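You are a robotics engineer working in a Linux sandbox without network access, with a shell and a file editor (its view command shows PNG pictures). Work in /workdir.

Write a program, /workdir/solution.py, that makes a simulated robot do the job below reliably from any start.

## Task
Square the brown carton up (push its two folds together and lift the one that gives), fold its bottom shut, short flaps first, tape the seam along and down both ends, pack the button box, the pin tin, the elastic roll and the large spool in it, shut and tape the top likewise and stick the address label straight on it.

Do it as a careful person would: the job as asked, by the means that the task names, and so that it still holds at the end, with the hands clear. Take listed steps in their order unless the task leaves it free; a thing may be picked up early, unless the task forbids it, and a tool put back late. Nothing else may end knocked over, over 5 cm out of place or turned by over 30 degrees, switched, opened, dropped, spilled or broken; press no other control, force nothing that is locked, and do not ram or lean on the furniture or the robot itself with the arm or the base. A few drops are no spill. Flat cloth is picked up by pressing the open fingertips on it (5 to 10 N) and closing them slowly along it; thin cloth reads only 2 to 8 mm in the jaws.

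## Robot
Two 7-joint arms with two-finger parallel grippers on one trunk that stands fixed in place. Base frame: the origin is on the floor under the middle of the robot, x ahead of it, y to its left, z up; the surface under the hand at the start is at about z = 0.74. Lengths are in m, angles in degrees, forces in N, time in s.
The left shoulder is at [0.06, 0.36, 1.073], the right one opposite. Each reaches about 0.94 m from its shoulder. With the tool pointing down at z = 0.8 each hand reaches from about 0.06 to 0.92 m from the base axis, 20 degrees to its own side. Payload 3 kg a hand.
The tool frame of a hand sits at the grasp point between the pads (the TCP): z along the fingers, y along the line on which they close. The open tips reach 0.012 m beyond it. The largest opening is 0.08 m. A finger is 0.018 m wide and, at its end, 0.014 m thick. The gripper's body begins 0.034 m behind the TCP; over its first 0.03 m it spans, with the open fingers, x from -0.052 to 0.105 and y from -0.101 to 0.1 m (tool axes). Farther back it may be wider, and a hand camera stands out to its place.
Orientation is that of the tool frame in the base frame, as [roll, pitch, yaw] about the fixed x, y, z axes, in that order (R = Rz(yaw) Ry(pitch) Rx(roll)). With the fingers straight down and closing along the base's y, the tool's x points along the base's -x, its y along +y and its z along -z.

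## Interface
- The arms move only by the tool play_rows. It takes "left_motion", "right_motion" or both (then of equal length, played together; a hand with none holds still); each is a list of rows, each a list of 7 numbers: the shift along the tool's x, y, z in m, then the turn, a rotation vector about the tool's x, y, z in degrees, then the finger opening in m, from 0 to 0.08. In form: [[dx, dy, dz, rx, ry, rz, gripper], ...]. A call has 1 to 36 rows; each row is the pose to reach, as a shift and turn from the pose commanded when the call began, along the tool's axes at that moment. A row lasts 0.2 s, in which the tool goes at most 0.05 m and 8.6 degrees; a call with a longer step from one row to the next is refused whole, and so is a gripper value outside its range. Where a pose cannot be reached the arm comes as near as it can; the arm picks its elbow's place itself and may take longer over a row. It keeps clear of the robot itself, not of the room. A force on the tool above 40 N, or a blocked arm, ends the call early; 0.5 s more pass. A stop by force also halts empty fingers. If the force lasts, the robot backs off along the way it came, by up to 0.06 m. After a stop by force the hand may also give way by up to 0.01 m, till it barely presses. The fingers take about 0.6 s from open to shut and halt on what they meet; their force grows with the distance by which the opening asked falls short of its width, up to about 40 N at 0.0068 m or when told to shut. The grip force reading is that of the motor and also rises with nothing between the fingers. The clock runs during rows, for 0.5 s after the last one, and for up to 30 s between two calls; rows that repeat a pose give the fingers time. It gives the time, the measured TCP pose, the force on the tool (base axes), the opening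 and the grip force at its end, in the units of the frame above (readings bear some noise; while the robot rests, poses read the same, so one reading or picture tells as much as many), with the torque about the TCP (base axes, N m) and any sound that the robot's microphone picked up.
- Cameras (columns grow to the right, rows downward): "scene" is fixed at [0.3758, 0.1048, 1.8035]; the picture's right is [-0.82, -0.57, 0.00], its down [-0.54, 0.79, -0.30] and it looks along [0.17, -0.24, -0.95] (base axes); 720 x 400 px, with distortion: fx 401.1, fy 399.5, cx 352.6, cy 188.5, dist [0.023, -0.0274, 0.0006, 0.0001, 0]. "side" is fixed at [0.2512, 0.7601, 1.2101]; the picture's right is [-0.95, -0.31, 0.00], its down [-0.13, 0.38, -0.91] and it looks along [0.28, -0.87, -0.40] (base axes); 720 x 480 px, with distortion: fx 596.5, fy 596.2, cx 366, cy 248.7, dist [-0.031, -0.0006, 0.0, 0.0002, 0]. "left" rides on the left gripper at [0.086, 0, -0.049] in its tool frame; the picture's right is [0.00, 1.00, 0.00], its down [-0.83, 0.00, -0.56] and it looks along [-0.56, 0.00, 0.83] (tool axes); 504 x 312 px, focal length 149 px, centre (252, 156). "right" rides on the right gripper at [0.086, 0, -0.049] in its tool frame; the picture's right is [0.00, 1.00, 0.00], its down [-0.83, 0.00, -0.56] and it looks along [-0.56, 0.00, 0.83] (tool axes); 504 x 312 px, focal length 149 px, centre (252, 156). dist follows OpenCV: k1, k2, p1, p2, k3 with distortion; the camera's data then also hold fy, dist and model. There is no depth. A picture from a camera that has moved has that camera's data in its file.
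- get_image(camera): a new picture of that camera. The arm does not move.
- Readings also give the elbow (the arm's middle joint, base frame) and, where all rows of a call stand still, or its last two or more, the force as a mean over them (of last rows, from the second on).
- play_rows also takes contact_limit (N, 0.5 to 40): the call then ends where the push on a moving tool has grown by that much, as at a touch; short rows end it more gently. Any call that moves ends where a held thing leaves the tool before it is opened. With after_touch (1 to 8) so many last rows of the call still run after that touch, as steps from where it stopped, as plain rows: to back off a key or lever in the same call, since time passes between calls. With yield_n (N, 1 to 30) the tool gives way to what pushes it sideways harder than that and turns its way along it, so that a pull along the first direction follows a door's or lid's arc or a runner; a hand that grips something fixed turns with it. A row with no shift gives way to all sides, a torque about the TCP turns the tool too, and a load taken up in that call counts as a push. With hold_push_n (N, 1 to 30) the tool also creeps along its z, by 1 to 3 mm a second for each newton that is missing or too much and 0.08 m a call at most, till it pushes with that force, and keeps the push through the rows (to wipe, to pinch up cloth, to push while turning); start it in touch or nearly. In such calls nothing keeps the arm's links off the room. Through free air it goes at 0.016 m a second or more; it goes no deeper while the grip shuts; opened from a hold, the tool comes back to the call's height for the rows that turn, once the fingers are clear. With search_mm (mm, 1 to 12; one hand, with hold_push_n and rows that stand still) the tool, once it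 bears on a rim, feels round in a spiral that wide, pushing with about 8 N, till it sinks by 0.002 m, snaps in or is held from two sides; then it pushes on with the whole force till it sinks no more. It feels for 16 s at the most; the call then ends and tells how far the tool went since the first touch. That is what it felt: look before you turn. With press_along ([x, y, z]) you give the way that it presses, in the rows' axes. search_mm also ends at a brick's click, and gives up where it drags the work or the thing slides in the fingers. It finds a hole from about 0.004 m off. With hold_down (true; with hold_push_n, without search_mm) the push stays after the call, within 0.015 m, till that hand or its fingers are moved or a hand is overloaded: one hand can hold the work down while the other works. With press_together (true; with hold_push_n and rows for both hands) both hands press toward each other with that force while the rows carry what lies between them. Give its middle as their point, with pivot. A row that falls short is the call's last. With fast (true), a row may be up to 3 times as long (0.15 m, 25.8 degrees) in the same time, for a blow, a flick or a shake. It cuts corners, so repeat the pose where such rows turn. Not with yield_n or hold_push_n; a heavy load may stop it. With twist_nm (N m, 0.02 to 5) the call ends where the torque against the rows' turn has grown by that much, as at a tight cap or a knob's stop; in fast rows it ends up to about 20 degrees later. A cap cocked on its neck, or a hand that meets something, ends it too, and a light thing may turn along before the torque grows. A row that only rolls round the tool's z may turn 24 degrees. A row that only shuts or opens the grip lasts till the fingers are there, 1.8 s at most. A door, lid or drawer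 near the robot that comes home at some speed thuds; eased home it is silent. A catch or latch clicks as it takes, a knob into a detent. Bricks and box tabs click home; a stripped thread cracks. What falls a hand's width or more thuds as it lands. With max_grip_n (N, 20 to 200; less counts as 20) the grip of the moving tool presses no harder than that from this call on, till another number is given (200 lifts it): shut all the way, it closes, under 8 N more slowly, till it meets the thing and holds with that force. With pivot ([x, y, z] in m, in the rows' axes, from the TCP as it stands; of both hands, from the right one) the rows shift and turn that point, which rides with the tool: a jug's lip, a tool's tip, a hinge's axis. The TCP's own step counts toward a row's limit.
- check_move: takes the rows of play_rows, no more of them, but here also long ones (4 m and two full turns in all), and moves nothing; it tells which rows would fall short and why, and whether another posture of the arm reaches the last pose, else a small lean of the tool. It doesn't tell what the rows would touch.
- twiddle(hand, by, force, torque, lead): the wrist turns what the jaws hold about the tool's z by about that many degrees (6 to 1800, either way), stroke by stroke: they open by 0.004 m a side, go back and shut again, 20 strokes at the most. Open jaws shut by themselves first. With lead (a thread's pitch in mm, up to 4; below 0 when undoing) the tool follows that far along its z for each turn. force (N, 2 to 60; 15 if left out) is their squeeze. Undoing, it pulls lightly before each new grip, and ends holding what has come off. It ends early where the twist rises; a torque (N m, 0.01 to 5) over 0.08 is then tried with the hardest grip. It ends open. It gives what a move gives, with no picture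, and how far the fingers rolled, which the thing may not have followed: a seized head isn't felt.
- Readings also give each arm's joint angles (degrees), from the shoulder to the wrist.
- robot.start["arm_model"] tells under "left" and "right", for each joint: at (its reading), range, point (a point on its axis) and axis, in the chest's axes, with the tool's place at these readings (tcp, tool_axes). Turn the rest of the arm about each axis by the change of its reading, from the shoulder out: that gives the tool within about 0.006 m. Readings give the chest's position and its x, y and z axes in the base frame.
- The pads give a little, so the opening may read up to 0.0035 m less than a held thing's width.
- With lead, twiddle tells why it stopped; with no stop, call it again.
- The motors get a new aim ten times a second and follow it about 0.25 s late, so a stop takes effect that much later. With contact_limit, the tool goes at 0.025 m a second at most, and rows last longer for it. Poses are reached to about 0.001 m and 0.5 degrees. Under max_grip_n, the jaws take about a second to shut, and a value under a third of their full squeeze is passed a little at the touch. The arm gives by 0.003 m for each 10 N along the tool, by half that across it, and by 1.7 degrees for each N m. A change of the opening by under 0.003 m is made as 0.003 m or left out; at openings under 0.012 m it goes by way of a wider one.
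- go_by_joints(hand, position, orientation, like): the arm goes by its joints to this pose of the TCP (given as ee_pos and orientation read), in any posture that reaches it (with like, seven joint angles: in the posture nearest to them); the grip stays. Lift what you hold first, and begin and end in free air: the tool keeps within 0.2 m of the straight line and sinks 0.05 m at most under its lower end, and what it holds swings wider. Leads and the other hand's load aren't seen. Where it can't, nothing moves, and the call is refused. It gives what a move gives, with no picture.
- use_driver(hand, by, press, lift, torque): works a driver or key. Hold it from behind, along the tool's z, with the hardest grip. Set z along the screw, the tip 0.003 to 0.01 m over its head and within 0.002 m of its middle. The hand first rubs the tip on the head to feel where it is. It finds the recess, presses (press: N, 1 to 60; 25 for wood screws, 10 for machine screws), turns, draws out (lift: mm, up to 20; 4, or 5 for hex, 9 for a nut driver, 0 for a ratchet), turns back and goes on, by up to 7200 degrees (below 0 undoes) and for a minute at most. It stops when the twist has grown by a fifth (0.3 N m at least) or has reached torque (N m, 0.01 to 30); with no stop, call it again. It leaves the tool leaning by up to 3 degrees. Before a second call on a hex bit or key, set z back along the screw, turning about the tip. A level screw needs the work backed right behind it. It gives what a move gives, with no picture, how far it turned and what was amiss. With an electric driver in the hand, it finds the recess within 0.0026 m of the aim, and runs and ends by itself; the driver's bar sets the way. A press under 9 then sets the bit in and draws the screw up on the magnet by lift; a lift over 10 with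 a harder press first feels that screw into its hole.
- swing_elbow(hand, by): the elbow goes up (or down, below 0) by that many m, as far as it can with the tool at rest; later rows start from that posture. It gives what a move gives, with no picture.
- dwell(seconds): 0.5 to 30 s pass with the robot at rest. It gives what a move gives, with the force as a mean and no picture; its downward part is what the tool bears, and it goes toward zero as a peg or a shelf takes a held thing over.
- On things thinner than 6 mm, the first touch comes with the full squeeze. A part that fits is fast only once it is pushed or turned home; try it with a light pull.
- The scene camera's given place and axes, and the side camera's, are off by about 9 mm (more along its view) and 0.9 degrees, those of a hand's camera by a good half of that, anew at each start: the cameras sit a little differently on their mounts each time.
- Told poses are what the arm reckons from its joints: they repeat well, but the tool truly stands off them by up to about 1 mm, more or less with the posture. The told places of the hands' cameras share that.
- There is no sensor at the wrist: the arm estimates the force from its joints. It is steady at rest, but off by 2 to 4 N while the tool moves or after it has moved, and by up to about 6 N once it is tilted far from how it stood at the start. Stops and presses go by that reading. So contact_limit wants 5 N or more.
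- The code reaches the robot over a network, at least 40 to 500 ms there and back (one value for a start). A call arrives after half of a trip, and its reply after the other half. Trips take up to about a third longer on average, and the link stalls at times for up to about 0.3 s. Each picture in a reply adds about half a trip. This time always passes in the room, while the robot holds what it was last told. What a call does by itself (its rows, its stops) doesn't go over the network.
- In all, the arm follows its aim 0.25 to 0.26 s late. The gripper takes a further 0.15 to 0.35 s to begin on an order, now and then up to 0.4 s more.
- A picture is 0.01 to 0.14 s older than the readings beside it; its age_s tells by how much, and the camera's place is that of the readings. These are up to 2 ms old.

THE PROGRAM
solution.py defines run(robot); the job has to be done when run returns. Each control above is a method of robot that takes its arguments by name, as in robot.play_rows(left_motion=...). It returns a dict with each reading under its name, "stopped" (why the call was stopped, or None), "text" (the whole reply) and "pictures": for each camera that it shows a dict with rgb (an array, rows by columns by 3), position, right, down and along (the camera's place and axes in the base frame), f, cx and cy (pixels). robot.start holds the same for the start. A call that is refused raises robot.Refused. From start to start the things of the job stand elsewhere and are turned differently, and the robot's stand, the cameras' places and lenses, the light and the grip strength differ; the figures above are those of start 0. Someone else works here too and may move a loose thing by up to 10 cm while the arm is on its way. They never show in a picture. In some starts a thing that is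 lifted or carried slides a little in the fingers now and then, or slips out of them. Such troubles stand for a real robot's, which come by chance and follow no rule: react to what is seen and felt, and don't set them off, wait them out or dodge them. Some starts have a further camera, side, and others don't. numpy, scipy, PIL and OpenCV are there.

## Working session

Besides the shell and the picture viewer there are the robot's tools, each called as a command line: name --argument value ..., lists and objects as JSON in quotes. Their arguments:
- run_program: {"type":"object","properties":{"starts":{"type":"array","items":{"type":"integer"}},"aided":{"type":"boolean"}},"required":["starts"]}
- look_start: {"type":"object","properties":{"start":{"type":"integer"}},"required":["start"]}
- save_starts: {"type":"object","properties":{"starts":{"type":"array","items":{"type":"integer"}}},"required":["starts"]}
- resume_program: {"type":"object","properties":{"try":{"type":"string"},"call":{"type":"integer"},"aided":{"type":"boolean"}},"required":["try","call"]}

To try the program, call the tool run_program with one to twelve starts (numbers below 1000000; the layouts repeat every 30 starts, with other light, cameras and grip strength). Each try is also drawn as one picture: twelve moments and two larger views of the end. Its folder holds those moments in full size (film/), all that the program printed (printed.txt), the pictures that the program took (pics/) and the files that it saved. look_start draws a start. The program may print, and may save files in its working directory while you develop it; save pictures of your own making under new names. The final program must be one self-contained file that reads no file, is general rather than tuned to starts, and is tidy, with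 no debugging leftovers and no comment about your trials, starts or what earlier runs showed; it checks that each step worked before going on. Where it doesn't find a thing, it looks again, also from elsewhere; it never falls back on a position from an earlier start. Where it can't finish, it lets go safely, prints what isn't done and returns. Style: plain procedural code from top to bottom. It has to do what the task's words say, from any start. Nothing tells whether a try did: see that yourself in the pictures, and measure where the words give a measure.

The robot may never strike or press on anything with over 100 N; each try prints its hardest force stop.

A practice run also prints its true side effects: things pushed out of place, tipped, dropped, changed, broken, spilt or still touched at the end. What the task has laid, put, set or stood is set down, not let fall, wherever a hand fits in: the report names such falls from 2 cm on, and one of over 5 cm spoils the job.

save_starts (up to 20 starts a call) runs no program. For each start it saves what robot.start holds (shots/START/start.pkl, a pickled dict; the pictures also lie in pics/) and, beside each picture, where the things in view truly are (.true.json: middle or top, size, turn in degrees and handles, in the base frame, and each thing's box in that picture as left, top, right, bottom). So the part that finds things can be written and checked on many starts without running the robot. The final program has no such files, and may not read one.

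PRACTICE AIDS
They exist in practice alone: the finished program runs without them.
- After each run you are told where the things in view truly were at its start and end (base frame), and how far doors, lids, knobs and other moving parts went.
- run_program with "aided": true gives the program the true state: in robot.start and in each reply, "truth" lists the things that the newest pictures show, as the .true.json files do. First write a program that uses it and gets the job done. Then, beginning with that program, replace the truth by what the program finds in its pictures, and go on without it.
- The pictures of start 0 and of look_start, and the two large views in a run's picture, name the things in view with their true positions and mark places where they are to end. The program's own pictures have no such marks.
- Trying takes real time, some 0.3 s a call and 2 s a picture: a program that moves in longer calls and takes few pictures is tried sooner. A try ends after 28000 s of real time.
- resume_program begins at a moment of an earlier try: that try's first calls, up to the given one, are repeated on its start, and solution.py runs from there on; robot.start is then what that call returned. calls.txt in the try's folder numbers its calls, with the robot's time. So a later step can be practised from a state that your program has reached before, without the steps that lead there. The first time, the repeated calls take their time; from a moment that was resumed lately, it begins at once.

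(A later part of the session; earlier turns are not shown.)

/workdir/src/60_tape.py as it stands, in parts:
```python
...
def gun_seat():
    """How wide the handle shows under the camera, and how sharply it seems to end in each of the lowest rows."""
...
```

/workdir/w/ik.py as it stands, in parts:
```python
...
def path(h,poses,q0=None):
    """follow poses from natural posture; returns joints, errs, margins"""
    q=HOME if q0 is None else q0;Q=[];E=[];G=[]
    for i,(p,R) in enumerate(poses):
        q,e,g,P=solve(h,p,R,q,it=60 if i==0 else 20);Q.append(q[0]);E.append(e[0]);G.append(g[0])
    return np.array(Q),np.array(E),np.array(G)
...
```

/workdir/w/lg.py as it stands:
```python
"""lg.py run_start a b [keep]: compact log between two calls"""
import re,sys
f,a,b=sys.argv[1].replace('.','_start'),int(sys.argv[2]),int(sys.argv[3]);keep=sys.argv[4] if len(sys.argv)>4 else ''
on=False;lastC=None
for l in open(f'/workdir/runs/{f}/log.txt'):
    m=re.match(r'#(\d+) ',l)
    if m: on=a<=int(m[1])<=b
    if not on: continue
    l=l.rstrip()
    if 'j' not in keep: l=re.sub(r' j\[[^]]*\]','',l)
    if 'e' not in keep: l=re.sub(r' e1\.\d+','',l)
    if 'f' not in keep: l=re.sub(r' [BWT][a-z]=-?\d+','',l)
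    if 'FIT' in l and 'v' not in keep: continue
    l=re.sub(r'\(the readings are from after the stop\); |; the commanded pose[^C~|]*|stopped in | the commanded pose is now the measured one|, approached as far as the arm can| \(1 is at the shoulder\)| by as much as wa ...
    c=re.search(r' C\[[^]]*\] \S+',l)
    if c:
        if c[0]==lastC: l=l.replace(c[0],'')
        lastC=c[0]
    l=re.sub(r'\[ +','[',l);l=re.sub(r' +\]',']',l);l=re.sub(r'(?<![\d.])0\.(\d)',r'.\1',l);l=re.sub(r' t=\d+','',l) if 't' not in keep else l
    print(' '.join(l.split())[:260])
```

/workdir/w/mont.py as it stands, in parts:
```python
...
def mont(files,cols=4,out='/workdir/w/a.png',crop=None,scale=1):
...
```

```bash
cd /workdir; python w/lg.py 096.33 355 412 f| cut -c1-210 | grep -v "roll:1236"; echo; python w/lg.py 096.50 375 418 f| cut -c1-190 | grep -v "roll:1236"
```

```text
#355 shut_long_flaps:1084 L[.601 -.062 1.006] F[-1 0 -4] w.0 C[.578,-.129,.793] 1/90 Bb=90 Bf=90 Bl=90 Tb=90 Tf=23 Tl=90 Tr=90 Wb=91 Wl=89
#356 reach:233 L[.509 -.048 1.003] F[0 3 -4] w.0 Bb=90 Bf=90 Bl=90 Tb=90 Tf=23 Tl=90 Tr=90 Wb=91 Wl=89
#357 shut_long_flaps:1086 L[.512 -.106 .905] F[-3 4 -5] w59.5 Bb=90 Bf=90 Bl=90 Tb=90 Tf=23 Tl=90 Tr=90 Wb=91 Wl=89
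#358 shut_long_flaps:1087 L[.517 -.202 .859] F[-1 2 14] w59.5 C[.572,-.141,.792] 6/90 Bb=90 Bf=90 Bl=90 Tb=90 Tf=90 Tl=90 Tr=90 Wb=91 Wl=89 ~box[.642,-.185,.759]/-171/0 ~roll[.585,-.239,.755]/82/0 ~spool[.578,-
#359 shut_long_flaps:1090 R[.61 -.339 1.008] F[1 2 2] w.0 Bb=90 Bf=90 Bl=90 Tb=90 Tf=90 Tl=90 Tr=90 Wb=91 Wl=89
#360 rest:784 R[.541 -.542 1.08] F[1 1 1] w80.0 Bb=90 Bf=90 Bl=90 Tb=90 Tf=90 Tl=90 Tr=90 Wb=91 Wl=89
#361 reach:233 R[.54 -.542 1.08] F[0 0 0] w80.0 Bb=90 Bf=90 Bl=90 Tb=90 Tf=90 Tl=90 Tr=90 Wb=91 Wl=89
=== checkpoint 9 363
#364 reach:233 R[.565 -.478 .925] F[1 -2 1] w80.0 Bb=90 Bf=90 Bl=90 Tb=90 Tf=90 Tl=90 Tr=90 Wb=91 Wl=89
#365 close_in:901 R[.565 -.479 .925] F[0 -2 1] w80.0 Bb=90 Bf=90 Bl=90 Tb=90 Tf=90 Tl=90 Tr=90 Wb=91 Wl=89
#367 close_in:901 R[.565 -.48 .835] F[0 -1 0] w80.0 Bf=90 Bl=90 Tb=90 Tf=90 Tl=90 Tr=90 Wb=91 Wl=89
#369 take_gun:1170 R[.564 -.48 .81] F[0 -1 0] w49.9 Bf=90 Bl=90 Tb=90 Tf=90 Tl=90 Tr=90 Wb=91 Wl=89
#370 take_gun:1171 R[.565 -.48 .766] F[0 -1 -1] w49.9 Bf=90 Bl=90 Tb=90 Tf=90 Tl=90 Tr=90 Wb=91 Wl=89
#371 take_gun:1172 R[.565 -.48 .766] F[-2 0 3] w21.9 Bf=90 Bl=90 Tb=90 Tf=90 Tl=90 Tr=90 Wb=91 Wl=89
VAL gun_seat (112, 48, .76)
#373 take_gun:1177 R[.565 -.48 .786] F[0 -2 1] w21.7 Bf=90 Bl=90 Tb=90 Tf=90 Tl=90 Tr=90 Wb=91 Wl=89 ~gun[.592,-.449,.769]/26/0
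#374 take_gun:1178 R[.565 -.48 .866] F[0 -1 -6] w21.7 Bf=90 Bl=90 Tb=90 Tf=90 Tl=90 Tr=90 Wb=91 Wl=89 ~gun[.592,-.448,.849]/26/1
#375 bring_gun:1196 R[.497 -.401 1.08] F[1 3 -4] w21.7 Bf=90 Bl=90 Tb=90 Tf=90 Tl=90 Tr=90 Wb=91 Wl=89 ~gun[.534,-.38,1.097]/5/90
#376 bring_gun:1197 R[.794 -.188 1.077] F[1 3 -3] w21.7 Bf=90 Bl=90 Tb=90 Tf=90 Tl=90 Tr=90 Wb=91 Wl=89 ~gun[.801,-.166,1.037]/163/95
VAL gun_seat (80, 4, .39)
VAL sits_alike False
#378 bring_gun:1200 R[.497 -.4 1.08] F[1 3 -4] w21.7 Bf=90 Bl=90 Tb=90 Tf=90 Tl=90 Tr=90 Wb=91 Wl=89 ~gun[.534,-.379,1.097]/5/90
#379 put_back:251 R[.566 -.48 .797] F[1 -2 -1] w21.9 Bf=90 Bl=90 Tb=90 Tf=90 Tl=90 Tr=90 Wb=91 Wl=89 ~gun[.592,-.449,.776]/26/3
#380 put_back:252 R[.565 -.48 .787] F[0 -1 -2] w21.7 !! row 6 (right hand): the force on the tool changedC[.572,-.141,.792] 6/90 Bf=90 Bl=90 Tb=88 Tf=87 Tl=90 Tr=90 Wb=91 Wl=89 ~gun[.592,-.448,.769]/26/0
#381 put_back:254 R[.565 -.48 .787] F[0 -1 -1] w49.8 Bf=90 Bl=90 Tb=88 Tf=87 Tl=90 Tr=90 Wb=91 Wl=89
#382 put_back:255 R[.566 -.478 .864] F[0 0 -2] w49.8 Bf=90 Bl=90 Tb=89 Tf=87 Tl=90 Tr=90 Wb=91 Wl=89
#383 reach:233 R[.565 -.48 .925] F[0 -1 -1] w49.8 Bb=90 Bf=90 Bl=90 Tb=89 Tf=88 Tl=90 Tr=90 Wb=91 Wl=89
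#384 close_in:901 R[.564 -.48 .926] F[0 -1 -1] w79.8 Bb=90 Bf=90 Bl=90 Tb=89 Tf=88 Tl=90 Tr=90 Wb=91 Wl=89
#386 close_in:901 R[.565 -.481 .836] F[0 -1 0] w79.8 Bf=90 Bl=90 Tb=89 Tf=88 Tl=90 Tr=90 Wb=91 Wl=89
#388 take_gun:1170 R[.566 -.481 .811] F[0 0 0] w49.8 Bf=90 Bl=90 Tb=89 Tf=88 Tl=90 Tr=90 Wb=91 Wl=89
#389 take_gun:1171 R[.566 -.481 .765] F[-1 -1 0] w49.8 Bf=90 Bl=90 Tb=89 Tf=88 Tl=90 Tr=90 Wb=91 Wl=89
#390 take_gun:1172 R[.566 -.48 .766] F[-1 -1 0] w21.9 Bf=90 Bl=90 Tb=89 Tf=88 Tl=90 Tr=90 Wb=91 Wl=89
VAL gun_seat (113, 48, .83)
#392 take_gun:1177 R[.566 -.48 .786] F[-1 -1 -5] w21.9 Bf=90 Bl=90 Tb=89 Tf=88 Tl=90 Tr=90 Wb=91 Wl=89 ~gun[.593,-.448,.789]/26/0
#393 take_gun:1178 R[.566 -.481 .865] F[0 -2 -6] w21.9 Bf=90 Bl=90 Tb=89 Tf=88 Tl=90 Tr=90 Wb=91 Wl=89 ~gun[.592,-.449,.869]/26/0
#394 bring_gun:1196 R[.497 -.399 1.08] F[1 3 -3] w21.9 Bf=90 Bl=90 Tb=89 Tf=88 Tl=90 Tr=90 Wb=91 Wl=89 ~gun[.535,-.403,1.098]/0/90
#395 bring_gun:1197 R[.794 -.187 1.077] F[1 3 -3] w21.9 Bf=90 Bl=90 Tb=89 Tf=88 Tl=90 Tr=90 Wb=91 Wl=89 ~gun[.804,-.189,1.036]/-172/90
VAL gun_seat (115, 48, .15)
VAL sits_alike True
#397 tape_seam:1256 L[.518 -.22 .861] F[-1 0 2] w59.5 Bf=90 Bl=90 Tb=88 Tf=89 Tl=90 Tr=90 Wb=91 Wl=89
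#398 tape_seam:1257 R[.807 -.186 .953] F[2 3 -4] w21.9 Bf=90 Bl=90 Tb=88 Tf=88 Tl=90 Tr=90 Wb=91 Wl=89 ~gun[.809,-.189,.912]/-174/90
#399 roll:1233 R[.812 -.185 .938] F[3 3 -4] w21.9 C[.571,-.141,.792] 6/90 Bf=90 Bl=90 Tb=88 Tf=88 Tl=90 Tr=90 Wb=91 Wl=89 ~gun[.808,-.19,.896]/-174/90 ~roll[.583,-.24,.755]/82/0 ~spool[.576,-.188,.771]/66/0 ~ti
#411 roll:1233 R[.796 -.187 .956] F[2 2 -4] w21.9 Bf=90 Bl=90 Tb=87 Tf=88 Tl=90 Tr=90 Wb=91 Wl=89 ~gun[.792,-.192,.915]/-173/90
#412 roll:1233 R[.795 -.187 .978] F[2 3 -4] w21.9 Bf=90 Bl=90 Tb=87 Tf=88 Tl=90 Tr=90 Wb=91 Wl=89 ~gun[.792,-.191,.936]/-173/90

#375 reach:233 R[.475 -.544 .924] F[0 1 0] w49.9 C[.518,-.134,.792] 15/90 Bb=90 Bf=90 Bl=90 Tb=89 Tf=88 Tl=90 Tr=90 Wb=91 Wl=89
#376 close_in:901 R[.475 -.543 .926] F[0 1 0] w80.0 Bb=90 Bf=90 Bl=90 Tb=89 Tf=88 Tl=90 Tr=90 Wb=91 Wl=89
#378 close_in:901 R[.475 -.544 .836] F[1 2 1] w80.0 Bf=90 Bl=90 Tb=89 Tf=88 Tl=90 Tr=90 Wb=91 Wl=89
#380 take_gun:1170 R[.476 -.543 .81] F[0 2 1] w49.9 Bf=90 Bl=90 Tb=89 Tf=88 Tl=90 Tr=90 Wb=91 Wl=89
#381 take_gun:1171 R[.476 -.544 .765] F[0 0 1] w49.9 Bf=90 Bl=90 Tb=88 Tf=88 Tl=90 Tr=90 Wb=91 Wl=89
#382 take_gun:1172 R[.475 -.544 .765] F[0 0 1] w22.0 Bf=90 Bl=90 Tb=88 Tf=88 Tl=90 Tr=90 Wb=91 Wl=89
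VAL gun_seat (95, 37, .63)
#384 take_gun:1177 R[.476 -.544 .785] F[0 2 -3] w22.0 Bf=90 Bl=90 Tb=89 Tf=88 Tl=90 Tr=90 Wb=91 Wl=89 ~gun[.51,-.52,.788]/9/0
#385 take_gun:1178 R[.476 -.544 .866] F[0 1 -4] w22.0 Bf=90 Bl=90 Tb=89 Tf=88 Tl=90 Tr=90 Wb=91 Wl=89 ~gun[.511,-.52,.869]/9/0
#386 bring_gun:1196 R[.454 -.4 1.081] F[-3 -3 -7] w22.0 Bf=90 Bl=90 Tb=89 Tf=88 Tl=90 Tr=90 Wb=91 Wl=89 ~gun[.492,-.403,1.098]/0/90
#387 bring_gun:1197 R[.745 -.144 1.078] F[0 -2 -6] w22.0 Bf=90 Bl=90 Tb=88 Tf=88 Tl=90 Tr=90 Wb=91 Wl=89 ~gun[.755,-.144,1.037]/-167/91
VAL gun_seat (101, 35, .23)
VAL sits_alike True
#389 tape_seam:1256 L[.477 -.218 .862] F[1 2 6] w60.0 Bf=90 Bl=90 Tb=88 Tf=88 Tl=90 Tr=90 Wb=91 Wl=89
#390 tape_seam:1257 R[.758 -.14 .955] F[-2 2 -6] w22.0 Bf=90 Bl=90 Tb=88 Tf=88 Tl=90 Tr=90 Wb=91 Wl=89 ~gun[.76,-.143,.913]/-166/90
#391 roll:1233 R[.762 -.139 .94] F[-3 1 -4] w22.0 Bf=90 Bl=90 Tb=88 Tf=88 Tl=90 Tr=90 Wb=91 Wl=89 ~gun[.759,-.143,.899]/-166/90
#403 roll:1233 R[.746 -.144 .958] F[2 0 -7] w22.0 C[.505,-.138,.792] 14/90 Bf=90 Bl=90 Tb=88 Tf=88 Tl=90 Tr=90 Wb=91 Wl=89 ~gun[.744,-.148,.916]/-166/90
#404 roll:1233 R[.746 -.144 .979] F[-1 0 -7] w22.0 Bf=90 Bl=90 Tb=88 Tf=88 Tl=90 Tr=90 Wb=91 Wl=89 ~gun[.744,-.147,.938]/-166/90
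#405 tape_seam:1260 R[.668 -.164 1.04] F[0 -1 -6] w22.0 Bf=90 Bl=90 Tb=88 Tf=88 Tl=90 Tr=90 Wb=91 Wl=89 ~gun[.685,-.163,1.003]/108/90
#406 roll:1233 R[.66 -.167 1.039] F[-2 -1 -7] w22.0 Bf=90 Bl=90 Tb=88 Tf=88 Tl=90 Tr=90 Wb=91 Wl=89 ~gun[.678,-.165,1.001]/108/90
#417 tape_seam:1263 R[.549 -.197 1.032] F[2 -1 -4] w23.5 !! heard: rip C[.45,-.151,.792] 13/90 Bb=90 Bf=90 Tb=88 Tf=88 Tl=90 Tr=90 Wb=91 Wr=89 ~box[.522,-.197,.759]/-167/0 ~gun[.577,-.192,1.
#418 tape_seam:1265 L[.523 -.146 .88] F[1 2 -1] w60.0 C[.429,-.157,.792] 13/90 Bb=90 Bf=90 Tb=88 Tf=88 Tl=90 Tr=90 Wb=91 Wr=89 ~box[.501,-.201,.759]/-167/0 ~gun[.573,-.193,.997]/20/91 ~roll[
```

```bash
cd /workdir; grep -h "^#380 " runs/096_start33/log.txt | cut -c1-520; grep -h "!!" runs/09[06]_start*/log.txt | grep -v "heard: \(rip\|snap\|thud\|click\)[a-z, ]*\(C\[\|~\| *$\|[BWT][a-z]=\)" | sed 's/.*!! //; s/C\[.*//; s/ ~.*//; s/ [BWT][a-z]=.*//; s/[0-9.]\+/N/g' | sort | uniq -c | sort -rn | cut -c1-330 | head -20; sed -n 378,382p runs/096_start33/calls.txt | cut -c1-400
```

```text
#380 t=783 put_back:252 R[ 0.565 -0.48 0.787] F[ 0 -1 -2] w21.7 j[-25 26 10 133 -10 21 -32] e1.32 !! stopped in row 6 (right hand): the force on the tool changed by as much as was asked; the commanded pose now lies on the row's line, as far along as the tool got C[0.572,-0.141,0.792] 6/90 Bf=90 Bl=90 Tb=88 Tf=87 Tl=90 Tr=90 Wb=91 Wl=89 ~gun[0.592,-0.448,0.769]/26/0
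     43 stopped in row N (left hand): the force on the tool changed by as much as was asked; the commanded pose now lies on the row's line, as far along as the tool got 
     39 stopped in row N (right hand): the held thing left the tool; the commanded pose is now the measured one 
     24 stopped in row N (right hand): the force on the tool changed by as much as was asked; the commanded pose now lies on the row's line, as far along as the tool got 
      3 stopped in row N (right hand): the force on the tool changed by as much as was asked; the commanded pose now lies on the row's line, as far along as the tool got
      3 heard: thud | stopped in row N (right hand): the held thing left the tool; the commanded pose is now the measured one 
      2 stopped in row N (left hand): the held thing left the tool; the commanded pose is now the measured one 
      2 left hand out of reach, approached as far as the arm can: row N (row N: joint N at its end (N is at the shoulder); short by N m and N degrees) 
      1 stopped in row N (right hand): the force on the tool passed its limit at N N (the readings are from after the stop); the commanded pose is now the measured one 
      1 stopped in row N (left hand): the force on the tool passed its limit at N N (the readings are from after the stop); the commanded pose is now the measured one 
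      1 left hand out of reach, approached as far as the arm can: row N (row N: the arm is stretched; short by N m and N degrees) 
      1 left hand out of reach, approached as far as the arm can: row N (row N: joint N, N at its end (N is at the shoulder); short by N m and N degrees) 
378 777.3 s play_rows
379 781.1 s play_rows
380 782.9 s play_rows
381 784.9 s play_rows
382 786.3 s play_rows
```

```bash
cd /workdir; cat w/mont.py | head -20; python - <<'E'
import sys;sys.path.insert(0,'w')
from mont import mont
import glob
f=sorted(glob.glob('runs/096_start48/p*gun_seat.png'))[:2]+sorted(glob.glob('runs/096_start52/p1[23]*.png'))[1:]
print(f);mont(f,3)
E
```

```text
import sys,cv2,numpy as np
def mont(files,cols=4,out='/workdir/w/a.png',crop=None,scale=1):
    ims=[]
    for f in files:
        im=cv2.imread(f) if isinstance(f,str) else f
        if crop: im=im[crop[0]:crop[1],crop[2]:crop[3]]
        im=cv2.resize(im,None,fx=scale,fy=scale).copy()
        if isinstance(f,str): cv2.putText(im,f.split('start')[-1][:14],(2,12),0,0.45,(0,255,0),1)
        ims.append(im)
    while len(ims)%cols: ims.append(np.zeros_like(ims[0]))
    cv2.imwrite(out,np.vstack([np.hstack(ims[i:i+cols]) for i in range(0,len(ims),cols)]))
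['runs/096_start48/p120_r_gun_seat.png', 'runs/096_start48/p125_r_gun_seat.png', 'runs/096_start52/p127_r_look_around.png', 'runs/096_start52/p129_r_look_around.png', 'runs/096_start52/p131_r_look_around.png', 'runs/096_start52/p132_l_trouble.png', 'runs/096_start52/p133_r_trouble.png']
```

View /workdir/w/a.png

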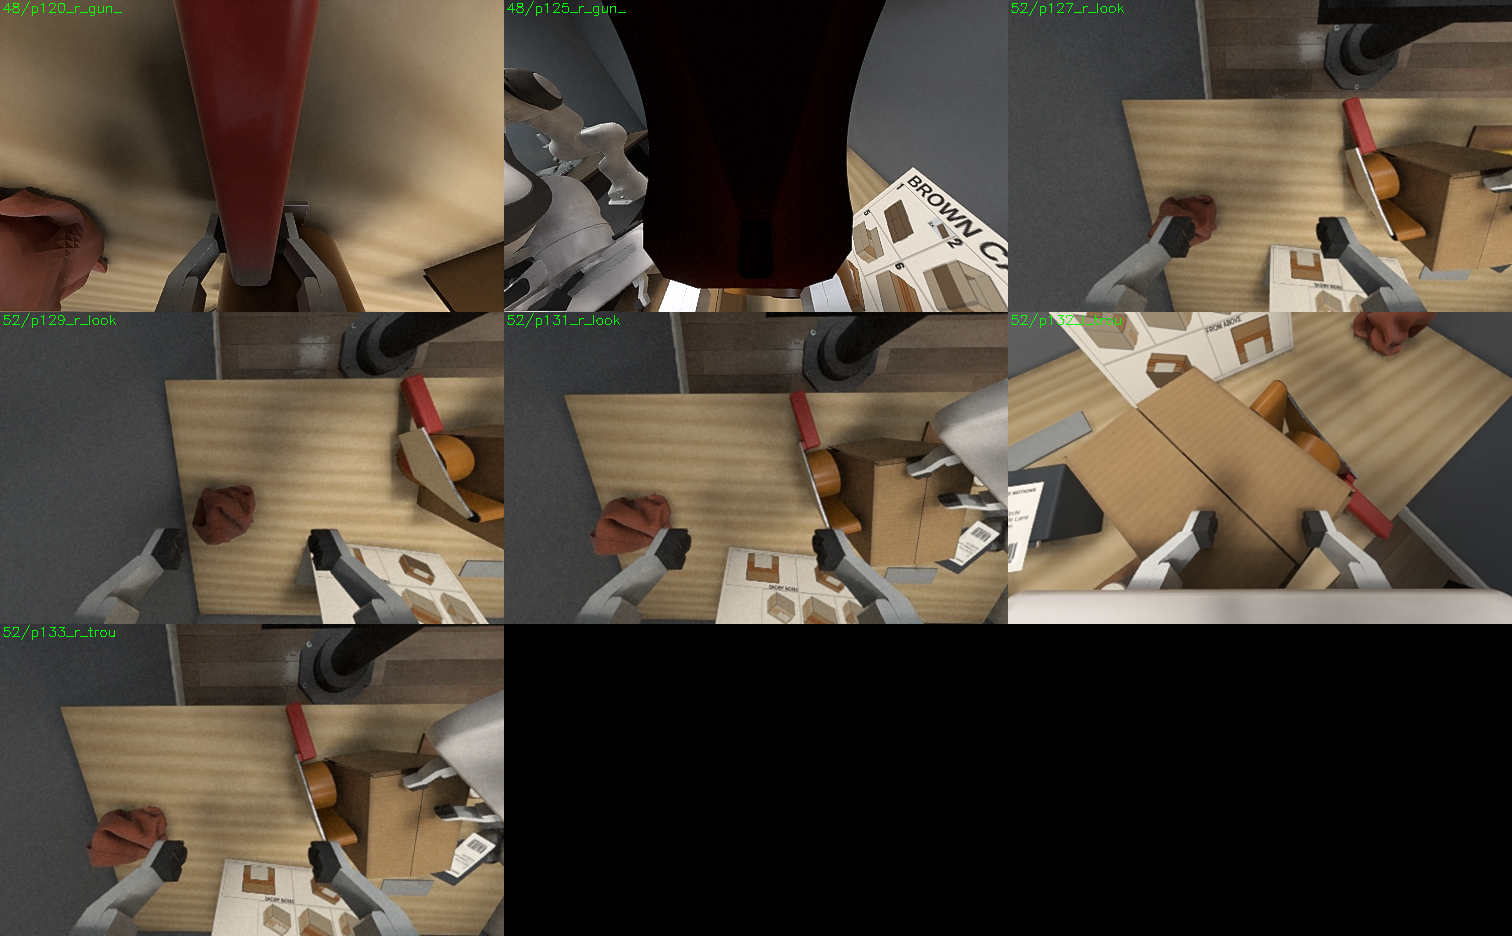

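```bash
cd /workdir; cat src/20_vision.py src/30_things.py src/40_finding.py
```

```text
# ---------------------------------------------------------------- seeing

# A view holds maps of how much each pixel looks like an edge of some direction or like some colour.
# A model is an array with a row for each point: its place, the way of its edge, its map and its weight.
EDGE_MAPS = 12
MOUNT, MOUNT_AXES = vec(0.086, 0, -0.049), frame(vec(-0.562, 0, 0.827), Y)

# Each colour's limits, relative to the table's tone: the measure, the limit and the margin inside it.
LIGHT, RED, YELLOW, WARM, ROSY = vec(1, 0, 0), vec(0, 1, 0), vec(0, 0, 1), vec(0, 1, 1), vec(0, 1, -1)
COLOURS = {"card": ((WARM, 0.085, 0.09), (RED, 0.45, -0.1), (YELLOW, 0.55, -0.1), (LIGHT, -1.7, 0.3)),
           "wood": ((WARM, 0.09, -0.05), (WARM, -0.17, 0.05), (RED, 0.08, -0.03), (RED, -0.08, 0.03),
                    (LIGHT, -0.9, 0.2)),
           "walnut": ((ROSY, 0.04, 0.04), (RED, 0.4, -0.1), (WARM, -0.15, 0.1), (LIGHT, -0.1, -0.1)),
           "red": ((RED, 0.4, 0.12), (YELLOW, 0.2, -0.15)),
           "amber": ((RED, 0.15, 0.06), (RED, 0.5, -0.1), (YELLOW, 0.12, 0.1)),
           "tape": ((YELLOW, 0.45, 0.15), (RED, 0.16, 0.08), (RED, 0.75, -0.1)),
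           "blue": ((WARM, -0.62, -0.15), (LIGHT, -1.3, 0.3)),
           "yellow": ((YELLOW, 0.35, 0.15), (RED, 0.2, -0.08), (LIGHT, -0.8, 0.2)),
           "white": ((WARM, -0.15, -0.07), (WARM, -0.55, 0.1), (LIGHT, -0.45, 0.3)),
           "grey": ((WARM, -0.13, -0.07), (WARM, -0.62, 0.1), (LIGHT, -1.3, 0.3)),
           "dark": ((LIGHT, -0.75, -0.3),)}


def camera(view):
    """The true place and axes of the camera that took the view."""
    error = S["mount"][view["hand"]]
    return view["origin"] + view["axes"] @ error[:3], view["axes"] @ Rotation.from_rotvec(error[3:]).as_matrix()


def project(view, points):
    origin, axes = camera(view)
    q = (points - origin) @ axes
    pixels = view["centre"] + view["focal"] * q[..., :2] / np.maximum(q[..., 2:], 1e-3)
    return pixels.clip(-999, 1999).astype(np.float32)


def sample(image, pixels, outside=0.0):
    flat = pixels.reshape(-1, pixels.shape[-2], 2)
    values = cv2.remap(image, flat, None, cv2.INTER_LINEAR, borderValue=(outside,) * 3)
    return values.reshape(pixels.shape[:-1] + image.shape[2:])


def corners(xs, ys, zs):
    return np.array([[x, y, z] for x in xs for y in ys for z in zs], float)


def spanned(view, points):
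    """The pixels that a convex body with these corners covers."""
    hull = cv2.convexHull(project(view, points).astype(np.int32))
    return cv2.fillConvexPoly(np.zeros(view["rgb"].shape[:2], np.uint8), hull, 1) > 0


def free_pixels(view):
    """1 where the hand's own fingers and body do not hide the room."""
    p, R = view["tool"]
    half = view["opening"] / 2
    parts = [corners((-0.03, 0.03), (-0.1, 0.1), (-0.033, -0.06))]
    for side in (1, -1):
        parts.append(np.r_[corners((-0.012, 0.012), (side * (half - 0.002), side * (half + 0.017)), (0.015, -0.01)),
                           corners((-0.014, 0.014), (side * half, side * (half + 0.031)), (-0.035,))])
    free = np.ones(view["rgb"].shape[:2], np.float32)
    for part in parts:
        free[spanned(view, p + part @ R.T)] = 0
    return free


def tones(rgb):
    """Brightness, redness and yellowness, as logarithms."""
    red, green, blue = np.moveaxis(np.log(rgb + 4), -1, 0)
    return np.stack([green, red - green, green - blue], -1)


def edge_maps(rgb):
    level = cv2.GaussianBlur(rgb, (0, 0), 4) + 12
    slopes = [cv2.Sobel(rgb, -1, i, 1 - i, scale=1 / 8) / level for i in (1, 0)]
    slopes = [s @ np.float32([[0.3, 2, 0], [0.4, -2, 1.5], [0.3, 0, -1.5]]) for s in slopes]
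    angles = np.arange(EDGE_MAPS) * np.pi / EDGE_MAPS
    across = np.array([np.linalg.norm(slopes[1] * np.cos(a) - slopes[0] * np.sin(a), axis=2) for a in angles])
    strength = np.maximum(across - 0.7 * np.roll(across, EDGE_MAPS // 2, 0) - 0.005, 0)
    return strength / (strength + 0.06)


def colour_maps(tone):
    """From -1 to 1 for each of COLOURS; tone is taken relative to the table's."""
    return np.clip([np.min([(tone @ measure - limit) / margin for measure, limit, margin in limits], 0)
                    for limits in COLOURS.values()], -1, 1)


def map_of(colour):
    return EDGE_MAPS + list(COLOURS).index(colour)


def table_tone(view, tone):
    """The table's tone. Its hue is learnt from a hand's first picture, its brightness taken from each."""
    if view["hand"] not in S["wood"]:
        pixels = project(view, corners(np.linspace(0.5, 0.72, 40), np.linspace(-0.7, 0.4, 110), (TABLE,)))
        seen = sample(tone, pixels)[sample(view["free"], pixels) > 0.99]
        seen = seen[seen[:, 0] > np.percentile(seen[:, 0], 75) - 0.35]
        by_warmth = seen[np.argsort(seen[:, 1] + seen[:, 2])]
        S["wood"][view["hand"]] = np.median(by_warmth[len(seen) // 8:len(seen) * 5 // 9], 0)
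    wood = S["wood"][view["hand"]]
    alike = tone[(abs(tone - wood) < (0.5, 0.035, 0.05)).all(-1) & (view["free"] > 0), 0]
    return vec(np.percentile(alike, 80) if len(alike) > 3000 else wood[0], *wood[1:]) - vec(0.05, 0, 0)


def make_view(hand, picture, opening):
    rgb = cv2.GaussianBlur(picture["rgb"].astype(np.float32), (0, 0), 0.6)
    origin, axes = np.array(picture["position"]), np.array([picture[k] for k in ("right", "down", "along")]).T
    view = {"hand": hand, "rgb": rgb, "opening": opening, "origin": origin, "axes": axes,
            "tool": (origin - axes @ MOUNT_AXES.T @ MOUNT, axes @ MOUNT_AXES.T),
            "focal": picture["f"], "centre": vec(picture["cx"], picture["cy"])}
    view["free"] = free_pixels(view)
    tone = tones(cv2.GaussianBlur(rgb, (0, 0), 0.8))
    view["tone"] = (tone - table_tone(view, tone)).astype(np.float32)
    view["maps"] = np.concatenate([edge_maps(rgb), colour_maps(view["tone"])]).astype(np.float32)
    return view


def look(hand):
    picture = S["robot"].get_image(camera=hand)["pictures"][hand]
    return make_view(hand, picture, width(hand))


def edges(*points, closed=False, spacing=0.005):
    """The part of a model that expects an edge along a line through these points."""
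    points = np.array(points + points[:1] * closed, float)
    rows = []
        count = max(1, round(np.linalg.norm(b - a) / spacing))
        rows += [np.r_[a + (b - a) * (k + 0.5) / count, unit(b - a), -1, 1] for k in range(count)]
    return np.array(rows)


def patch(points, colour, weight=1.0):
    """The part of a model that expects a colour at these points, or any other if the weight is below 0."""
    return np.array([np.r_[p, X, map_of(colour), weight / len(points)] for p in points])


def rectangle(half_x, half_y, z):
    return corners((half_x, -half_x), (half_y, -half_y), (z,))[[0, 1, 3, 2]]


def circle(radius, z, count=24):
    return np.array([at(radius * heading(360 * k / count), z) for k in range(count)])


def placed(points, pose):
    """Points over the table in a thing's own axes, in the base frame; pose is x, y and yaw."""
    return points @ rot(Z, pose[2]).T + at(pose, TABLE)


def hidden(points, origin, faces):
    """Which points lie behind one of the rectangular faces, seen from origin."""
    covered = np.zeros(len(points), bool)
    rays = points - origin
    for face in faces:
        a, b = face[1] - face[0], face[3] - face[0]
        normal = unit(np.cross(a, b))
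        share = (face[0] - origin) @ normal / (rays @ normal + 1e-12)
        hit = origin + share[:, None] * rays - face[0]
        covered |= ((share > 0) & ((1 - share) * abs(rays @ normal) > 0.001)
                    & (0 < hit @ a) & (hit @ a < a @ a) & (0 < hit @ b) & (hit @ b < b @ b))
    return covered


def in_sight(view, model, pose, faces):
    """The model's rows that its own faces do not hide, with places and ways in the base frame."""
    rows = np.c_[placed(model[:, :3], pose), model[:, 3:6] @ rot(Z, pose[2]).T, model[:, 6:]]
    keep = ~hidden(rows[:, :3], camera(view)[0], [placed(face, pose) for face in faces])
    return rows[keep], keep


def on_maps(view, rows, pixels):
    """What the rows' maps show at these pixels, and how far each pixel is in sight."""
    du, dv = (project(view, rows[:, :3] + 0.002 * rows[:, 3:6]) - project(view, rows[:, :3])).T
    layer = np.where(rows[:, 6] < 0, np.round(np.arctan2(dv, du) / np.pi * EDGE_MAPS) % EDGE_MAPS, rows[:, 6])
    height, breadth = view["free"].shape
    seen = sample(view["free"], pixels)
    stacked = pixels + np.c_[0 * layer, layer * height].astype(np.float32)
    return sample(view["maps"].reshape(-1, breadth), stacked) * seen, seen


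def scores(views, thing, pose, shifts=np.zeros((1, 3))):
    """How well a thing, a model with its faces, fits the views at each of the shifts from a pose."""
    total, weight = 0, 0.05 * (1 + len(views)) * abs(thing[0][:, 7]).sum()
    for view in views:
        rows, _ = in_sight(view, thing[0], pose, thing[1])
        if len(rows):
            values, seen = on_maps(view, rows, project(view, rows[:, :3] + shifts[:, None]))
            total, weight = total + values @ rows[:, 7], weight + seen @ abs(rows[:, 7])
    return total / weight + np.zeros(len(shifts))


def search(views, thing, pose, spans, step, turn):
    """The pose that fits best within spans (in x, y and yaw) of the given one, and its score."""
    xs, ys, turns = (size * np.arange(-round(span / size), round(span / size) + 1)
                     for span, size in zip(spans, (step, step, turn)))
    shifts = corners(xs, ys, (0,))
    table = np.array([scores(views, thing, pose + t * Z, shifts) for t in turns])
    i, j = np.unravel_index(table.argmax(), table.shape)
    return pose + shifts[j] + turns[i] * Z, table[i, j]


def nearest_edges(view, rows, span):
    """For each row the pixel of the best edge within span pixels of it, that edge's normal and its strength."""
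    pixels = project(view, rows[:, :3])
    du, dv = (project(view, rows[:, :3] + 0.002 * rows[:, 3:6]) - pixels).T
    normals = np.c_[-dv, du] / (np.hypot(du, dv)[:, None] + 1e-6)
    offsets = np.arange(-span - 1.5, span + 1.6, 0.25, dtype=np.float32)[:, None]
    values, seen = on_maps(view, rows, pixels + offsets[..., None] * normals)
    best = (values * np.exp(-0.3 * (offsets / span) ** 2) * (abs(offsets) <= span)).argmax(0)
    peak = values[best, np.arange(len(rows))]
    share = np.maximum(values - 0.8 * peak, 0) * (abs(offsets - offsets[best, 0]) <= 1.5) + 1e-9
    offset = (share * offsets).sum(0) / share.sum(0)
    return pixels + offset[:, None] * normals, normals, np.clip(3 * peak - 0.6, 0, 1) * (seen.min(0) > 0.99)


def refine(views, things, poses, pad_views=()):
    """Fits the things' poses to the edges by least squares, and the mounts of the cameras that took pad_views."""
    hands = [view["hand"] for view in pad_views]
    units = np.r_[[0.005, 0.005, 0.005, 0.005, 0.005, 0.005] * len(hands), [0.02, 0.02, 20] * len(things)]
    values = np.r_[[v for hand in hands for v in S["mount"][hand]], np.ravel(poses)] / units
    prior = np.r_[np.zeros(6 * len(hands)), values[6 * len(hands):]]

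    def apply(values):
        S["mount"].update(zip(hands, (values * units)[:6 * len(hands)].reshape(-1, 6)))
        return (values * units)[6 * len(hands):].reshape(-1, 3)

    def residuals(values):
        now = apply(values)
        return np.concatenate([values - prior] + [
            ((project(view, points if i is None else placed(points, now[i])) - pixels) * normals).sum(1) * strength
            for view, i, points, pixels, normals, strength in pairs])

    for span in (3, 2, 1.5):
        pairs = []
        for view in pad_views:
            rows = pad_rows(view)
            rows = rows[rows[:, 6] < 0]
            pairs.append((view, None, rows[:, :3], *nearest_edges(unmasked(view), rows, span)))
        for i, ((model, faces), pose) in enumerate(zip(things, apply(values))):
            model = model[model[:, 6] < 0]
            for view in views:
                rows, keep = in_sight(view, model, pose, faces)
                if len(rows):
                    pairs.append((view, i, model[keep, :3], *nearest_edges(view, rows, span)))
        values = least_squares(residuals, values, loss="soft_l1", f_scale=0.4, diff_step=None, max_nfev=12,
                               jac=lambda v: np.array([(residuals(v + d) - residuals(v - d)) / 0.04
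                                                       for d in 0.02 * np.eye(len(v))]).T).x
    return apply(values)


def fit(views, thing, pose, span, turn):
    """Moves a thing to where it fits best near the given pose. Returns that pose and its score."""
    size = abs(thing[0][:, :2]).max()
    for step in (span / 8, span / 24):
        pose, _ = search(views, thing, pose, (span, span, turn), step, np.degrees(step / size))
        span, turn = 1.5 * step, min(turn, np.degrees(1.5 * step / size))
    pose = refine(views, [thing], [pose])[0]
    return pose, scores(views, thing, pose)[0]


def pad_rows(view):
    """The model of the dark finger pads, in the base frame."""
    parts = []
    for side in (1, -1):
        inner, outer, finger = side * (view["opening"] / 2 + vec(0.0015, 0.0087, 0.0137))
        parts += [edges((0.0088, inner, 0.0076), (0.0088, outer, 0.0076), (0.0088, outer, -0.0065),
                        (-0.0088, outer, -0.0065), (-0.0088, inner, -0.0065), spacing=0.002),
                  edges((0.0088, finger, 0.0076), (0.0088, finger, -0.0025), spacing=0.002),
                  patch(corners((0.007,), np.linspace(inner, outer, 5)[1:-1], (0.005, 0, -0.005)), "dark", 5)]
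    model, (p, R) = np.vstack(parts), view["tool"]
    return np.c_[p + model[:, :3] @ R.T, model[:, 3:6] @ R.T, model[:, 6:]]


def unmasked(view):
    return dict(view, free=np.ones_like(view["free"]))


def find_pads(views):
    """Finds roughly how a hand's camera truly sits, from where its pictures show the finger pads."""
    shifts = corners(*[np.arange(-0.018, 0.0181, 0.0012)] * 3)
    total = 0
    for view in views:
        rows = pad_rows(view)
        pixels = project(view, rows[:, :3] - (shifts @ view["axes"].T)[:, None])
        total += on_maps(unmasked(view), rows, pixels)[0] @ rows[:, 7]
    S["mount"][views[0]["hand"]][:3] += shifts[total.argmax()]
    for view in views:
        view["free"] = free_pixels(view)
# ---------------------------------------------------------------- what the things look like

BOARD, LABEL_HEIGHT = 0.008, 0.075           # over the table
LABEL_LONG, LABEL_SHORT = 0.114, 0.076
HUB = vec(0.035, 0.008, 0)                   # of the gun's roll, from the gun's middle, the roller lying ahead


def grid(half_x, half_y, z, count=4):
    return corners(np.linspace(-half_x, half_x, count), np.linspace(-half_y, half_y, count), (z,))


def rim(half_x, half_y, z, count=5):
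    return np.array([p for p in grid(half_x, half_y, z, count) if abs(p[0]) == half_x or abs(p[1]) == half_y])


def sides(low, high):
    """The faces between two rectangles that lie one over the other."""
    return [np.array([low[k - 1], low[k], high[k], high[k - 1]]) for k in range(4)]
< truncated lines 309-323 >
...h = rectangle(half_x, half_y, foot), rectangle(half_x, half_y, top)
    model = np.vstack([edges(*high, closed=True), edges(*low, closed=True),
                       patch(grid(half_x - 0.004, half_y - 0.004, top), colour, 40),
                       patch(rim(half_x + 0.005, half_y + 0.005, top), colour, -20),
                       patch(rim(half_x + 0.005, half_y + 0.005, foot), colour, -20)])
    return model, [high] + sides(low, high)


def reel(radius, top):
    return np.vstack([edges(*circle(radius, top), closed=True), patch(circle(radius - 0.005, top, 12), "white", 15),
                      patch(circle(radius + 0.005, top, 12), "white", -15)]), []


def tape_gun():
    handle, roller = vec(-0.087, -0.0172, 0), vec(0.143, -0.051, 0)
    return np.vstack([edges(*(HUB + circle(0.0355, 0.054)), closed=True),
                      edges(*(handle + rectangle(0.064, 0.0105, 0.037))[[0, 3, 2, 1]], spacing=0.008),
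                      patch(HUB + circle(0.028, 0.054, 12), "red", 20),
                      patch(HUB + circle(0.045, 0.054, 12), "amber", 20),
                      patch(handle + grid(0.05, 0.005, 0.037), "red", 20),
                      patch(handle + corners((-0.05, -0.02, 0.01), (-0.035, 0.035), (0.025,)), "red", -10),
                      patch(roller + circle(0.004, 0.054, 4), "dark", 10)]), []


def label_on_feeder():
    feeder = corners(np.linspace(-0.014, 0.066, 4), (0.049, -0.049), (LABEL_HEIGHT,))
    return np.vstack([slab(LABEL_LONG / 2, LABEL_SHORT / 2, LABEL_HEIGHT, "white", 0.005), patch(feeder, "dark", 20)]), []


def board():
    return np.vstack([slab(0.1, 0.085, BOARD, "walnut", 0.007), patch(rim(0.093, 0.078, BOARD, 7), "wood", -15),
                      patch(rim(0.107, 0.092, BOARD, 7), "wood", 15)]), []


def lying_reel(radius, length):
    """A reel on its side, its axis along y."""
    arc = np.array([radius * rot(Y, angle) @ Z for angle in range(-90, 91, 30)]) + (BOARD + radius) * Z
    end, side = length / 2 * Y, (radius - 0.001) * X
    return np.vstack([edges(*(arc + end)), edges(*(arc - end)),
                      *[edges(*(way * side + (BOARD + radius) * Z + np.outer((1, -1), end))) for way in (1, -1)],
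                      patch(np.vstack([arc[2:5] + share * end for share in (-0.8, -0.3, 0.3, 0.8)]), "grey", 25),
                      patch(rim(radius + 0.008, length / 2 + 0.009, BOARD + radius), "grey", -25)]), []


def table_edge():
    ys = np.linspace(-0.35, 0.35, 20)
    return np.vstack([edges((0, -0.35, 0), (0, 0.35, 0), spacing=0.01), patch(corners((0.01,), ys, (0,)), "wood", 10),
                      patch(corners((-0.01,), ys, (0,)), "wood", -10)]), []


def flap(height, way, angle):
    """The face of the flap on the side way of a standing carton, turned in by angle."""
    half = vec(HALF_LONG, HALF_SHORT, 0)
    hinge, side = way * half + (height - 0.004 * abs(way[0])) * Z, np.cross(Z, way) * (half - 0.0055)
    out = FLAP * rot(side, -angle) @ Z
    return np.array([hinge - side, hinge + side, hinge + side + out, hinge - side + out])


def carton(height, long, short):
    """The standing carton, its long and short flaps turned in by these angles."""
    half = HALF_LONG + CARD / 2, HALF_SHORT + CARD / 2
    low, high = rectangle(*half, 0), rectangle(*half, height - 0.004)
    walls = sides(low, high)
    flaps = [flap(height, side * way, angle) for way, angle in ((Y, long), (X, short)) for side in (1, -1)]
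    parts = [edges(*low, closed=True), patch(rim(half[0] + 0.008, half[1] + 0.008, 0, 7), "card", -60),
             patch(np.vstack([on_face(wall) for wall in walls]), "card", 80)]
    parts += [edges(a, b) for a, b in zip(low, high)]
    if long == 90:
        top = height + CARD / 2
        parts += [edges(*rectangle(HALF_LONG - 0.0055, HALF_SHORT, top), closed=True),
                  edges((0.02 - HALF_LONG, 0, top), (HALF_LONG - 0.01, 0, top)),
                  patch(grid(HALF_LONG - 0.008, HALF_SHORT - 0.008, top), "card", 40)]
    return np.vstack(parts), walls + flaps


def tube(angle):
    """The opened carton lying on a long wall, its open ends ahead and behind, its short walls raised by angle."""
    length, breadth = WALL / 2 + FLAP, HALF_LONG + CARD / 2
    up = rot(X, -angle) @ -Y * (2 * HALF_SHORT + CARD)
    low = rectangle(length, breadth, 0) - up * Y / 2
    high = low + up
    faces = [high, low[[0, 3, 3, 0]] + np.outer((0, 0, 1, 1), up), low[[1, 2, 2, 1]] + np.outer((0, 0, 1, 1), up)]
    parts = [edges(*low, closed=True), edges(*high, closed=True)] + [edges(a, b) for a, b in zip(low, high)]
    parts += [patch(np.vstack([on_face(face) for face in faces]), "card", 100),
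              patch(rim(length + 0.01, breadth + 0.01, 0, 7) - up * Y / 2, "card", -60)]
    return np.vstack(parts), faces


THINGS = {"flat carton": (slab(WALL / 2 + FLAP, 0.17, 0.008, "card", 0.008), []),
          "tape gun": tape_gun(),
          "label": label_on_feeder(),
          "board": board(),
          "button box": block(0.035, 0.024, BOARD, BOARD + 0.024, "blue"),
          "pin tin": block(0.03, 0.022, BOARD, BOARD + 0.02, "yellow"),
          "elastic roll": reel(0.027, BOARD + 0.024),
          "large spool": reel(0.02, BOARD + 0.056),
          "fallen spool": lying_reel(0.02, 0.056)}


def find(views, thing, pose, spans):
    """Searches widely by colour alone, then fits the edges. Returns the pose and its score."""
    model, faces = thing
    size = abs(model[:, :2]).max()
    step = 0.004 + size / 20
    pose, _ = search(views, (model[model[:, 6] >= 0], faces), pose, spans, step, np.degrees(step / size))
    return fit(views, thing, pose, 3 * step, min(spans[2], np.degrees(2 * step / size)))
# ---------------------------------------------------------------- finding

ITEMS = ("button box", "pin tin", "elastic roll", "large spool")
ROUND = ITEMS[2:]
SPOOL = ("large spool", "fallen spool")
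GOOD = 0.35                      # a thing counts as found from this score on

# Where each thing is searched for at first: a pose, and the spans in x, y and yaw around it.
AREAS = {"flat carton": (vec(0.6, -0.2, 15), (0.22, 0.25, 90)), "tape gun": (vec(0.6, -0.5, 0), (0.22, 0.2, 60)),
         "label": (vec(0.7, 0.07, 0), (0.22, 0.22, 60)), "board": (vec(0.55, 0.12, 0), (0.2, 0.24, 90))}


def look_from(left, right):
    move(left=left, right=right)
    return [look(hand) for hand in HANDS]


def overview(x, y):
    """Pictures from both hands, the cameras pointing straight down on either side of a place."""
    return look_from(*[(vec(x, y + 0.2 * side, 1.05), rot(Y, 33) @ down(0), 0.08) for side in (1, -1)])


def spans_of(name, distance, turn):
    return distance, distance, 0 if name in ROUND else turn


def survey():
    """Finds the table's edge and all things, and with them how the hands' cameras truly sit."""
    views = look_from((vec(0.42, 0.15, 1.1), down(0)), (vec(0.42, -0.35, 1.1), down(0)))
    views += overview(0.62, -0.12) + overview(0.52, 0)
    for hand in HANDS:
        find_pads([view for view in views if view["hand"] == hand])
    S["edge"] = search(views, table_edge(), vec(0.4, -0.15, 0), (0.16, 0, 0), 0.002, 1)[0][0]
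    elsewhere = [(0.62, 0.08), (0.58, -0.24)]
    for name in (*AREAS, *ITEMS):
        pose, spans = AREAS.get(name) or (S["board"], spans_of(name, 0.13, 90))
        S[name], score = find(views, THINGS[name], pose, spans)
        while score < GOOD and elsewhere:
            views += overview(*elsewhere.pop(0))
            S[name], score = find(views, THINGS[name], pose, spans)
        if score < GOOD:
            raise Trouble(f"the {name} is not to be seen")
    views += look_from((at(S["board"], 0.98), down(-90)), gun_rest_pose(0.2))
    views += look_from((at(S["board"], 1.0), down(0)), (at(S["flat carton"] - 0.08 * Y, 0.98), down(90)))
    hub = edges(*circle(0.0355, 0.054), closed=True), []
    names = [name for name in (*AREAS, *ITEMS) if name != "tape gun"]
    poses = refine(views, [THINGS[name] for name in names] + [hub],
                   [S[name] for name in names] + [at(placed(HUB, S["tape gun"]), 0)], views[:2])
    S.update(zip(names, poses))
    S["carton"] = S["flat carton"]


def plan_places():
    """Chooses where the carton lies, is turned over, packed and taped, between the gun and the things on the left."""
    edge, right = S["edge"], placed(HUB, S["tape gun"])[1] + 0.055
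    things = np.r_[placed(rim(0.1, 0.085, 0, 9), S["board"]), placed(rim(0.075, 0.059, 0, 9) + 0.013 * X, S["label"])]

    def left(x):
        return things[things[:, 0] < x + 0.16, 1].min(initial=0.2)

    def place(x, room_right, room_left, wish=-0.2):
        low, high = right + room_right, left(x) - room_left
        return vec(x, np.clip(wish, low, high) if low <= high else (low + high) / 2, 0)

    S["flat spot"] = place(edge + 0.105, 0.2, 0.215)
    if abs(S["large spool"][0] - S["flat spot"][0]) < 0.055:
        S["flat spot"][1] = min(S["flat spot"][1], S["large spool"][1] - 0.328)
    S["left limit"] = left(edge + 0.105)
    S["spot"] = place(max(edge + 0.115, 0.46), 0.215, 0.205)
    S["pack spot"] = place(max(edge + 0.09, 0.46), 0.15, 0.19, -0.16)
    S["tape spot"] = place(0.58 + 0.45 * (edge - 0.395), 0.13, 0.15)


def rest_pose(hand):
    """Clear of the carton, with the camera turned to it."""
    x, y, _ = S["carton"]
    return vec(np.clip(x - 0.04, 0.42, 0.56), y + SIDE[hand] * 0.34, 1.08), rot(X, -SIDE[hand] * 20) @ down(0)


def rest(*hands):
    hands = [hand for hand in hands if np.linalg.norm(place_of(hand) - rest_pose(hand)[0]) > 0.04
             or angle_between(turn_of(hand), rest_pose(hand)[1]) > 5]
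    if hands:
        move(**{hand: [(at(place_of(hand), max(place_of(hand)[2], 1.05)), None), (rest_pose(hand)[0], None, 0.08)]
                for hand in hands}, may_stop=True)
    for hand in hands:
        reach(hand, *rest_pose(hand))


def spot_carton(views, thing, span=0.024):
    """The carton's pose and score: near where it should be, else anywhere around."""
    near = fit(views, thing, S["carton"], span, 8)
    if near[1] > GOOD + 0.12:
        return near
    far = find(views, thing, S["carton"], (0.14, 0.14, 45))
    return far if far[1] > near[1] + 0.05 else near


def see_carton(thing):
    """Updates the carton's pose from both cameras, the hands standing back. Returns the views."""
    rest(*HANDS)
    views = [look(hand) for hand in HANDS]
    pose, score = spot_carton(views, thing)
    if score < GOOD:
        views = look_from(*[(place_of(hand) + vec(-0.08, -0.08 * SIDE[hand], 0.05), None) for hand in HANDS])
        pose, score = spot_carton(views, thing)
    if score < GOOD:
        raise Trouble("the carton does not look as it should")
    S["carton"] = pose
    return views


def see_tube():
    """Updates the pose of the carton that lies on a long wall, and returns how far its short walls have risen."""
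    rest(*HANDS)
    views = [look(hand) for hand in HANDS]
    for angles in ((85,), (0, 16, 26, 35, 45, 60)):
        (pose, score), angle = max(((spot_carton(views, tube(a)), a) for a in angles), key=lambda found: found[0][1])
        if score > GOOD:
            S["carton"] = pose
            return angle
    raise Trouble("the carton does not look as it should")


def flap_angles(views, height, long, short, pair):
    """How far the long (pair is Y) or short (X) flaps are turned in, judged by their free edges."""
    faces, found = carton(height, long, short)[1], []
    for way in (pair, -pair):
        others = [face for face in faces if not np.allclose(face[0], flap(height, way, 0)[0])]
        angles = np.arange(-110, 120, 2)
        fits = [scores(views, (edges(*face[[1, 2, 3, 0]]), others + [face]), S["carton"])[0]
                for face in (flap(height, way, angle) for angle in angles)]
        found.append(angles[np.argmax(fits)])
    return np.array(found)


def relative(points, pose):
    """The inverse of placed."""
    return (points - at(pose, TABLE)) @ rot(Z, pose[2])


def sunk(name):
    """How far an item stands below the board's top, which it may have left."""
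    off_board = (abs(relative(at(S[name], 0), S["board"])[:2]) > (0.1, 0.085)).any()
    return BOARD * (name not in AREAS and off_board)


def as_it_lies(name):
    model, faces = THINGS[name]
    return np.c_[model[:, :3] - sunk(name) * Z, model[:, 3:]], [face - sunk(name) * Z for face in faces]


def outline(name):
    model = as_it_lies(name)[0]
    return placed(model[model[:, 7] > 0, :3], S[name])


def without_others(view):
    """Blanks the open carton, the label and the items that still wait, so that none passes for the one in search."""
    bodies = [outline(name) for name in S["waiting"] + ["label"]]
    bodies.append(placed(np.r_[rectangle(HALF_LONG, HALF_SHORT, 0), rectangle(HALF_LONG, HALF_SHORT, UPRIGHT)],
                         S["carton"]))
    for body in bodies:
        view["maps"][:, spanned(view, body)] = -1
    return view


def look_around(hand, name):
    """Searches for a thing that is not where it was, from high over several places. Tells as what it was found."""
    middle, views = at(vec(S["edge"] + 0.2, S[name][1]), S[name][2]), []
    go(hand, at(place_of(hand), max(place_of(hand)[2], 1.0)), opening=0.08, may_stop=True)
    for back, aside in ((0.1, 0), (0.03, 0.14), (0.06, -0.12)):
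        go(hand, vec(middle[0] - back, middle[1] + aside * SIDE[hand], 1.06), rot(Y, 18) @ down(0), may_stop=True)
        views.append(look(hand) if name in AREAS else without_others(look(hand)))
        if len(views) > 1:
            found = {form: find(views, THINGS[form], middle, (0.25, *spans_of(form, 0.3, 180)[1:]))
                     for form in (SPOOL if name in SPOOL else [name])}
            form = max(found, key=lambda form: found[form][1])
            pose, score = found[form]
            if score > GOOD + 0.08:
                S[form] = at(pose, wrap(pose[2]))
                return form
    raise Trouble(f"the {name} is not to be seen")


def still_there(eye, name):
    """Looks at a thing again and updates its pose. Tells whether it lies about where it did."""
    before = S[name]
    pose, score = fit([look(eye)], as_it_lies(name), before, 0.016, spans_of(name, 0, 9)[2])
    if score < GOOD - 0.07:
        return False
    S[name] = at(pose, before[2]) if name in ROUND else pose
    return np.hypot(*(S[name] - before)[:2]) < 0.012 and abs(S[name][2] - before[2]) < 7


def close_in(hand, name, viewpoint, rises, eye=None):
    """Comes down on a thing, looking at each of the rises, and starts anew wherever it is not as expected."""
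    for _ in range(4):
        reach(hand, *viewpoint(name, rises[0]))
        for rise in rises:
            if go(hand, *viewpoint(name, rise), 0.08, step=0.03, may_stop=True) or not still_there(eye or hand, name):
                break
        else:
            return name
        name = look_around(hand, name)
    raise Trouble(f"the {name} does not stay where it is seen")
```

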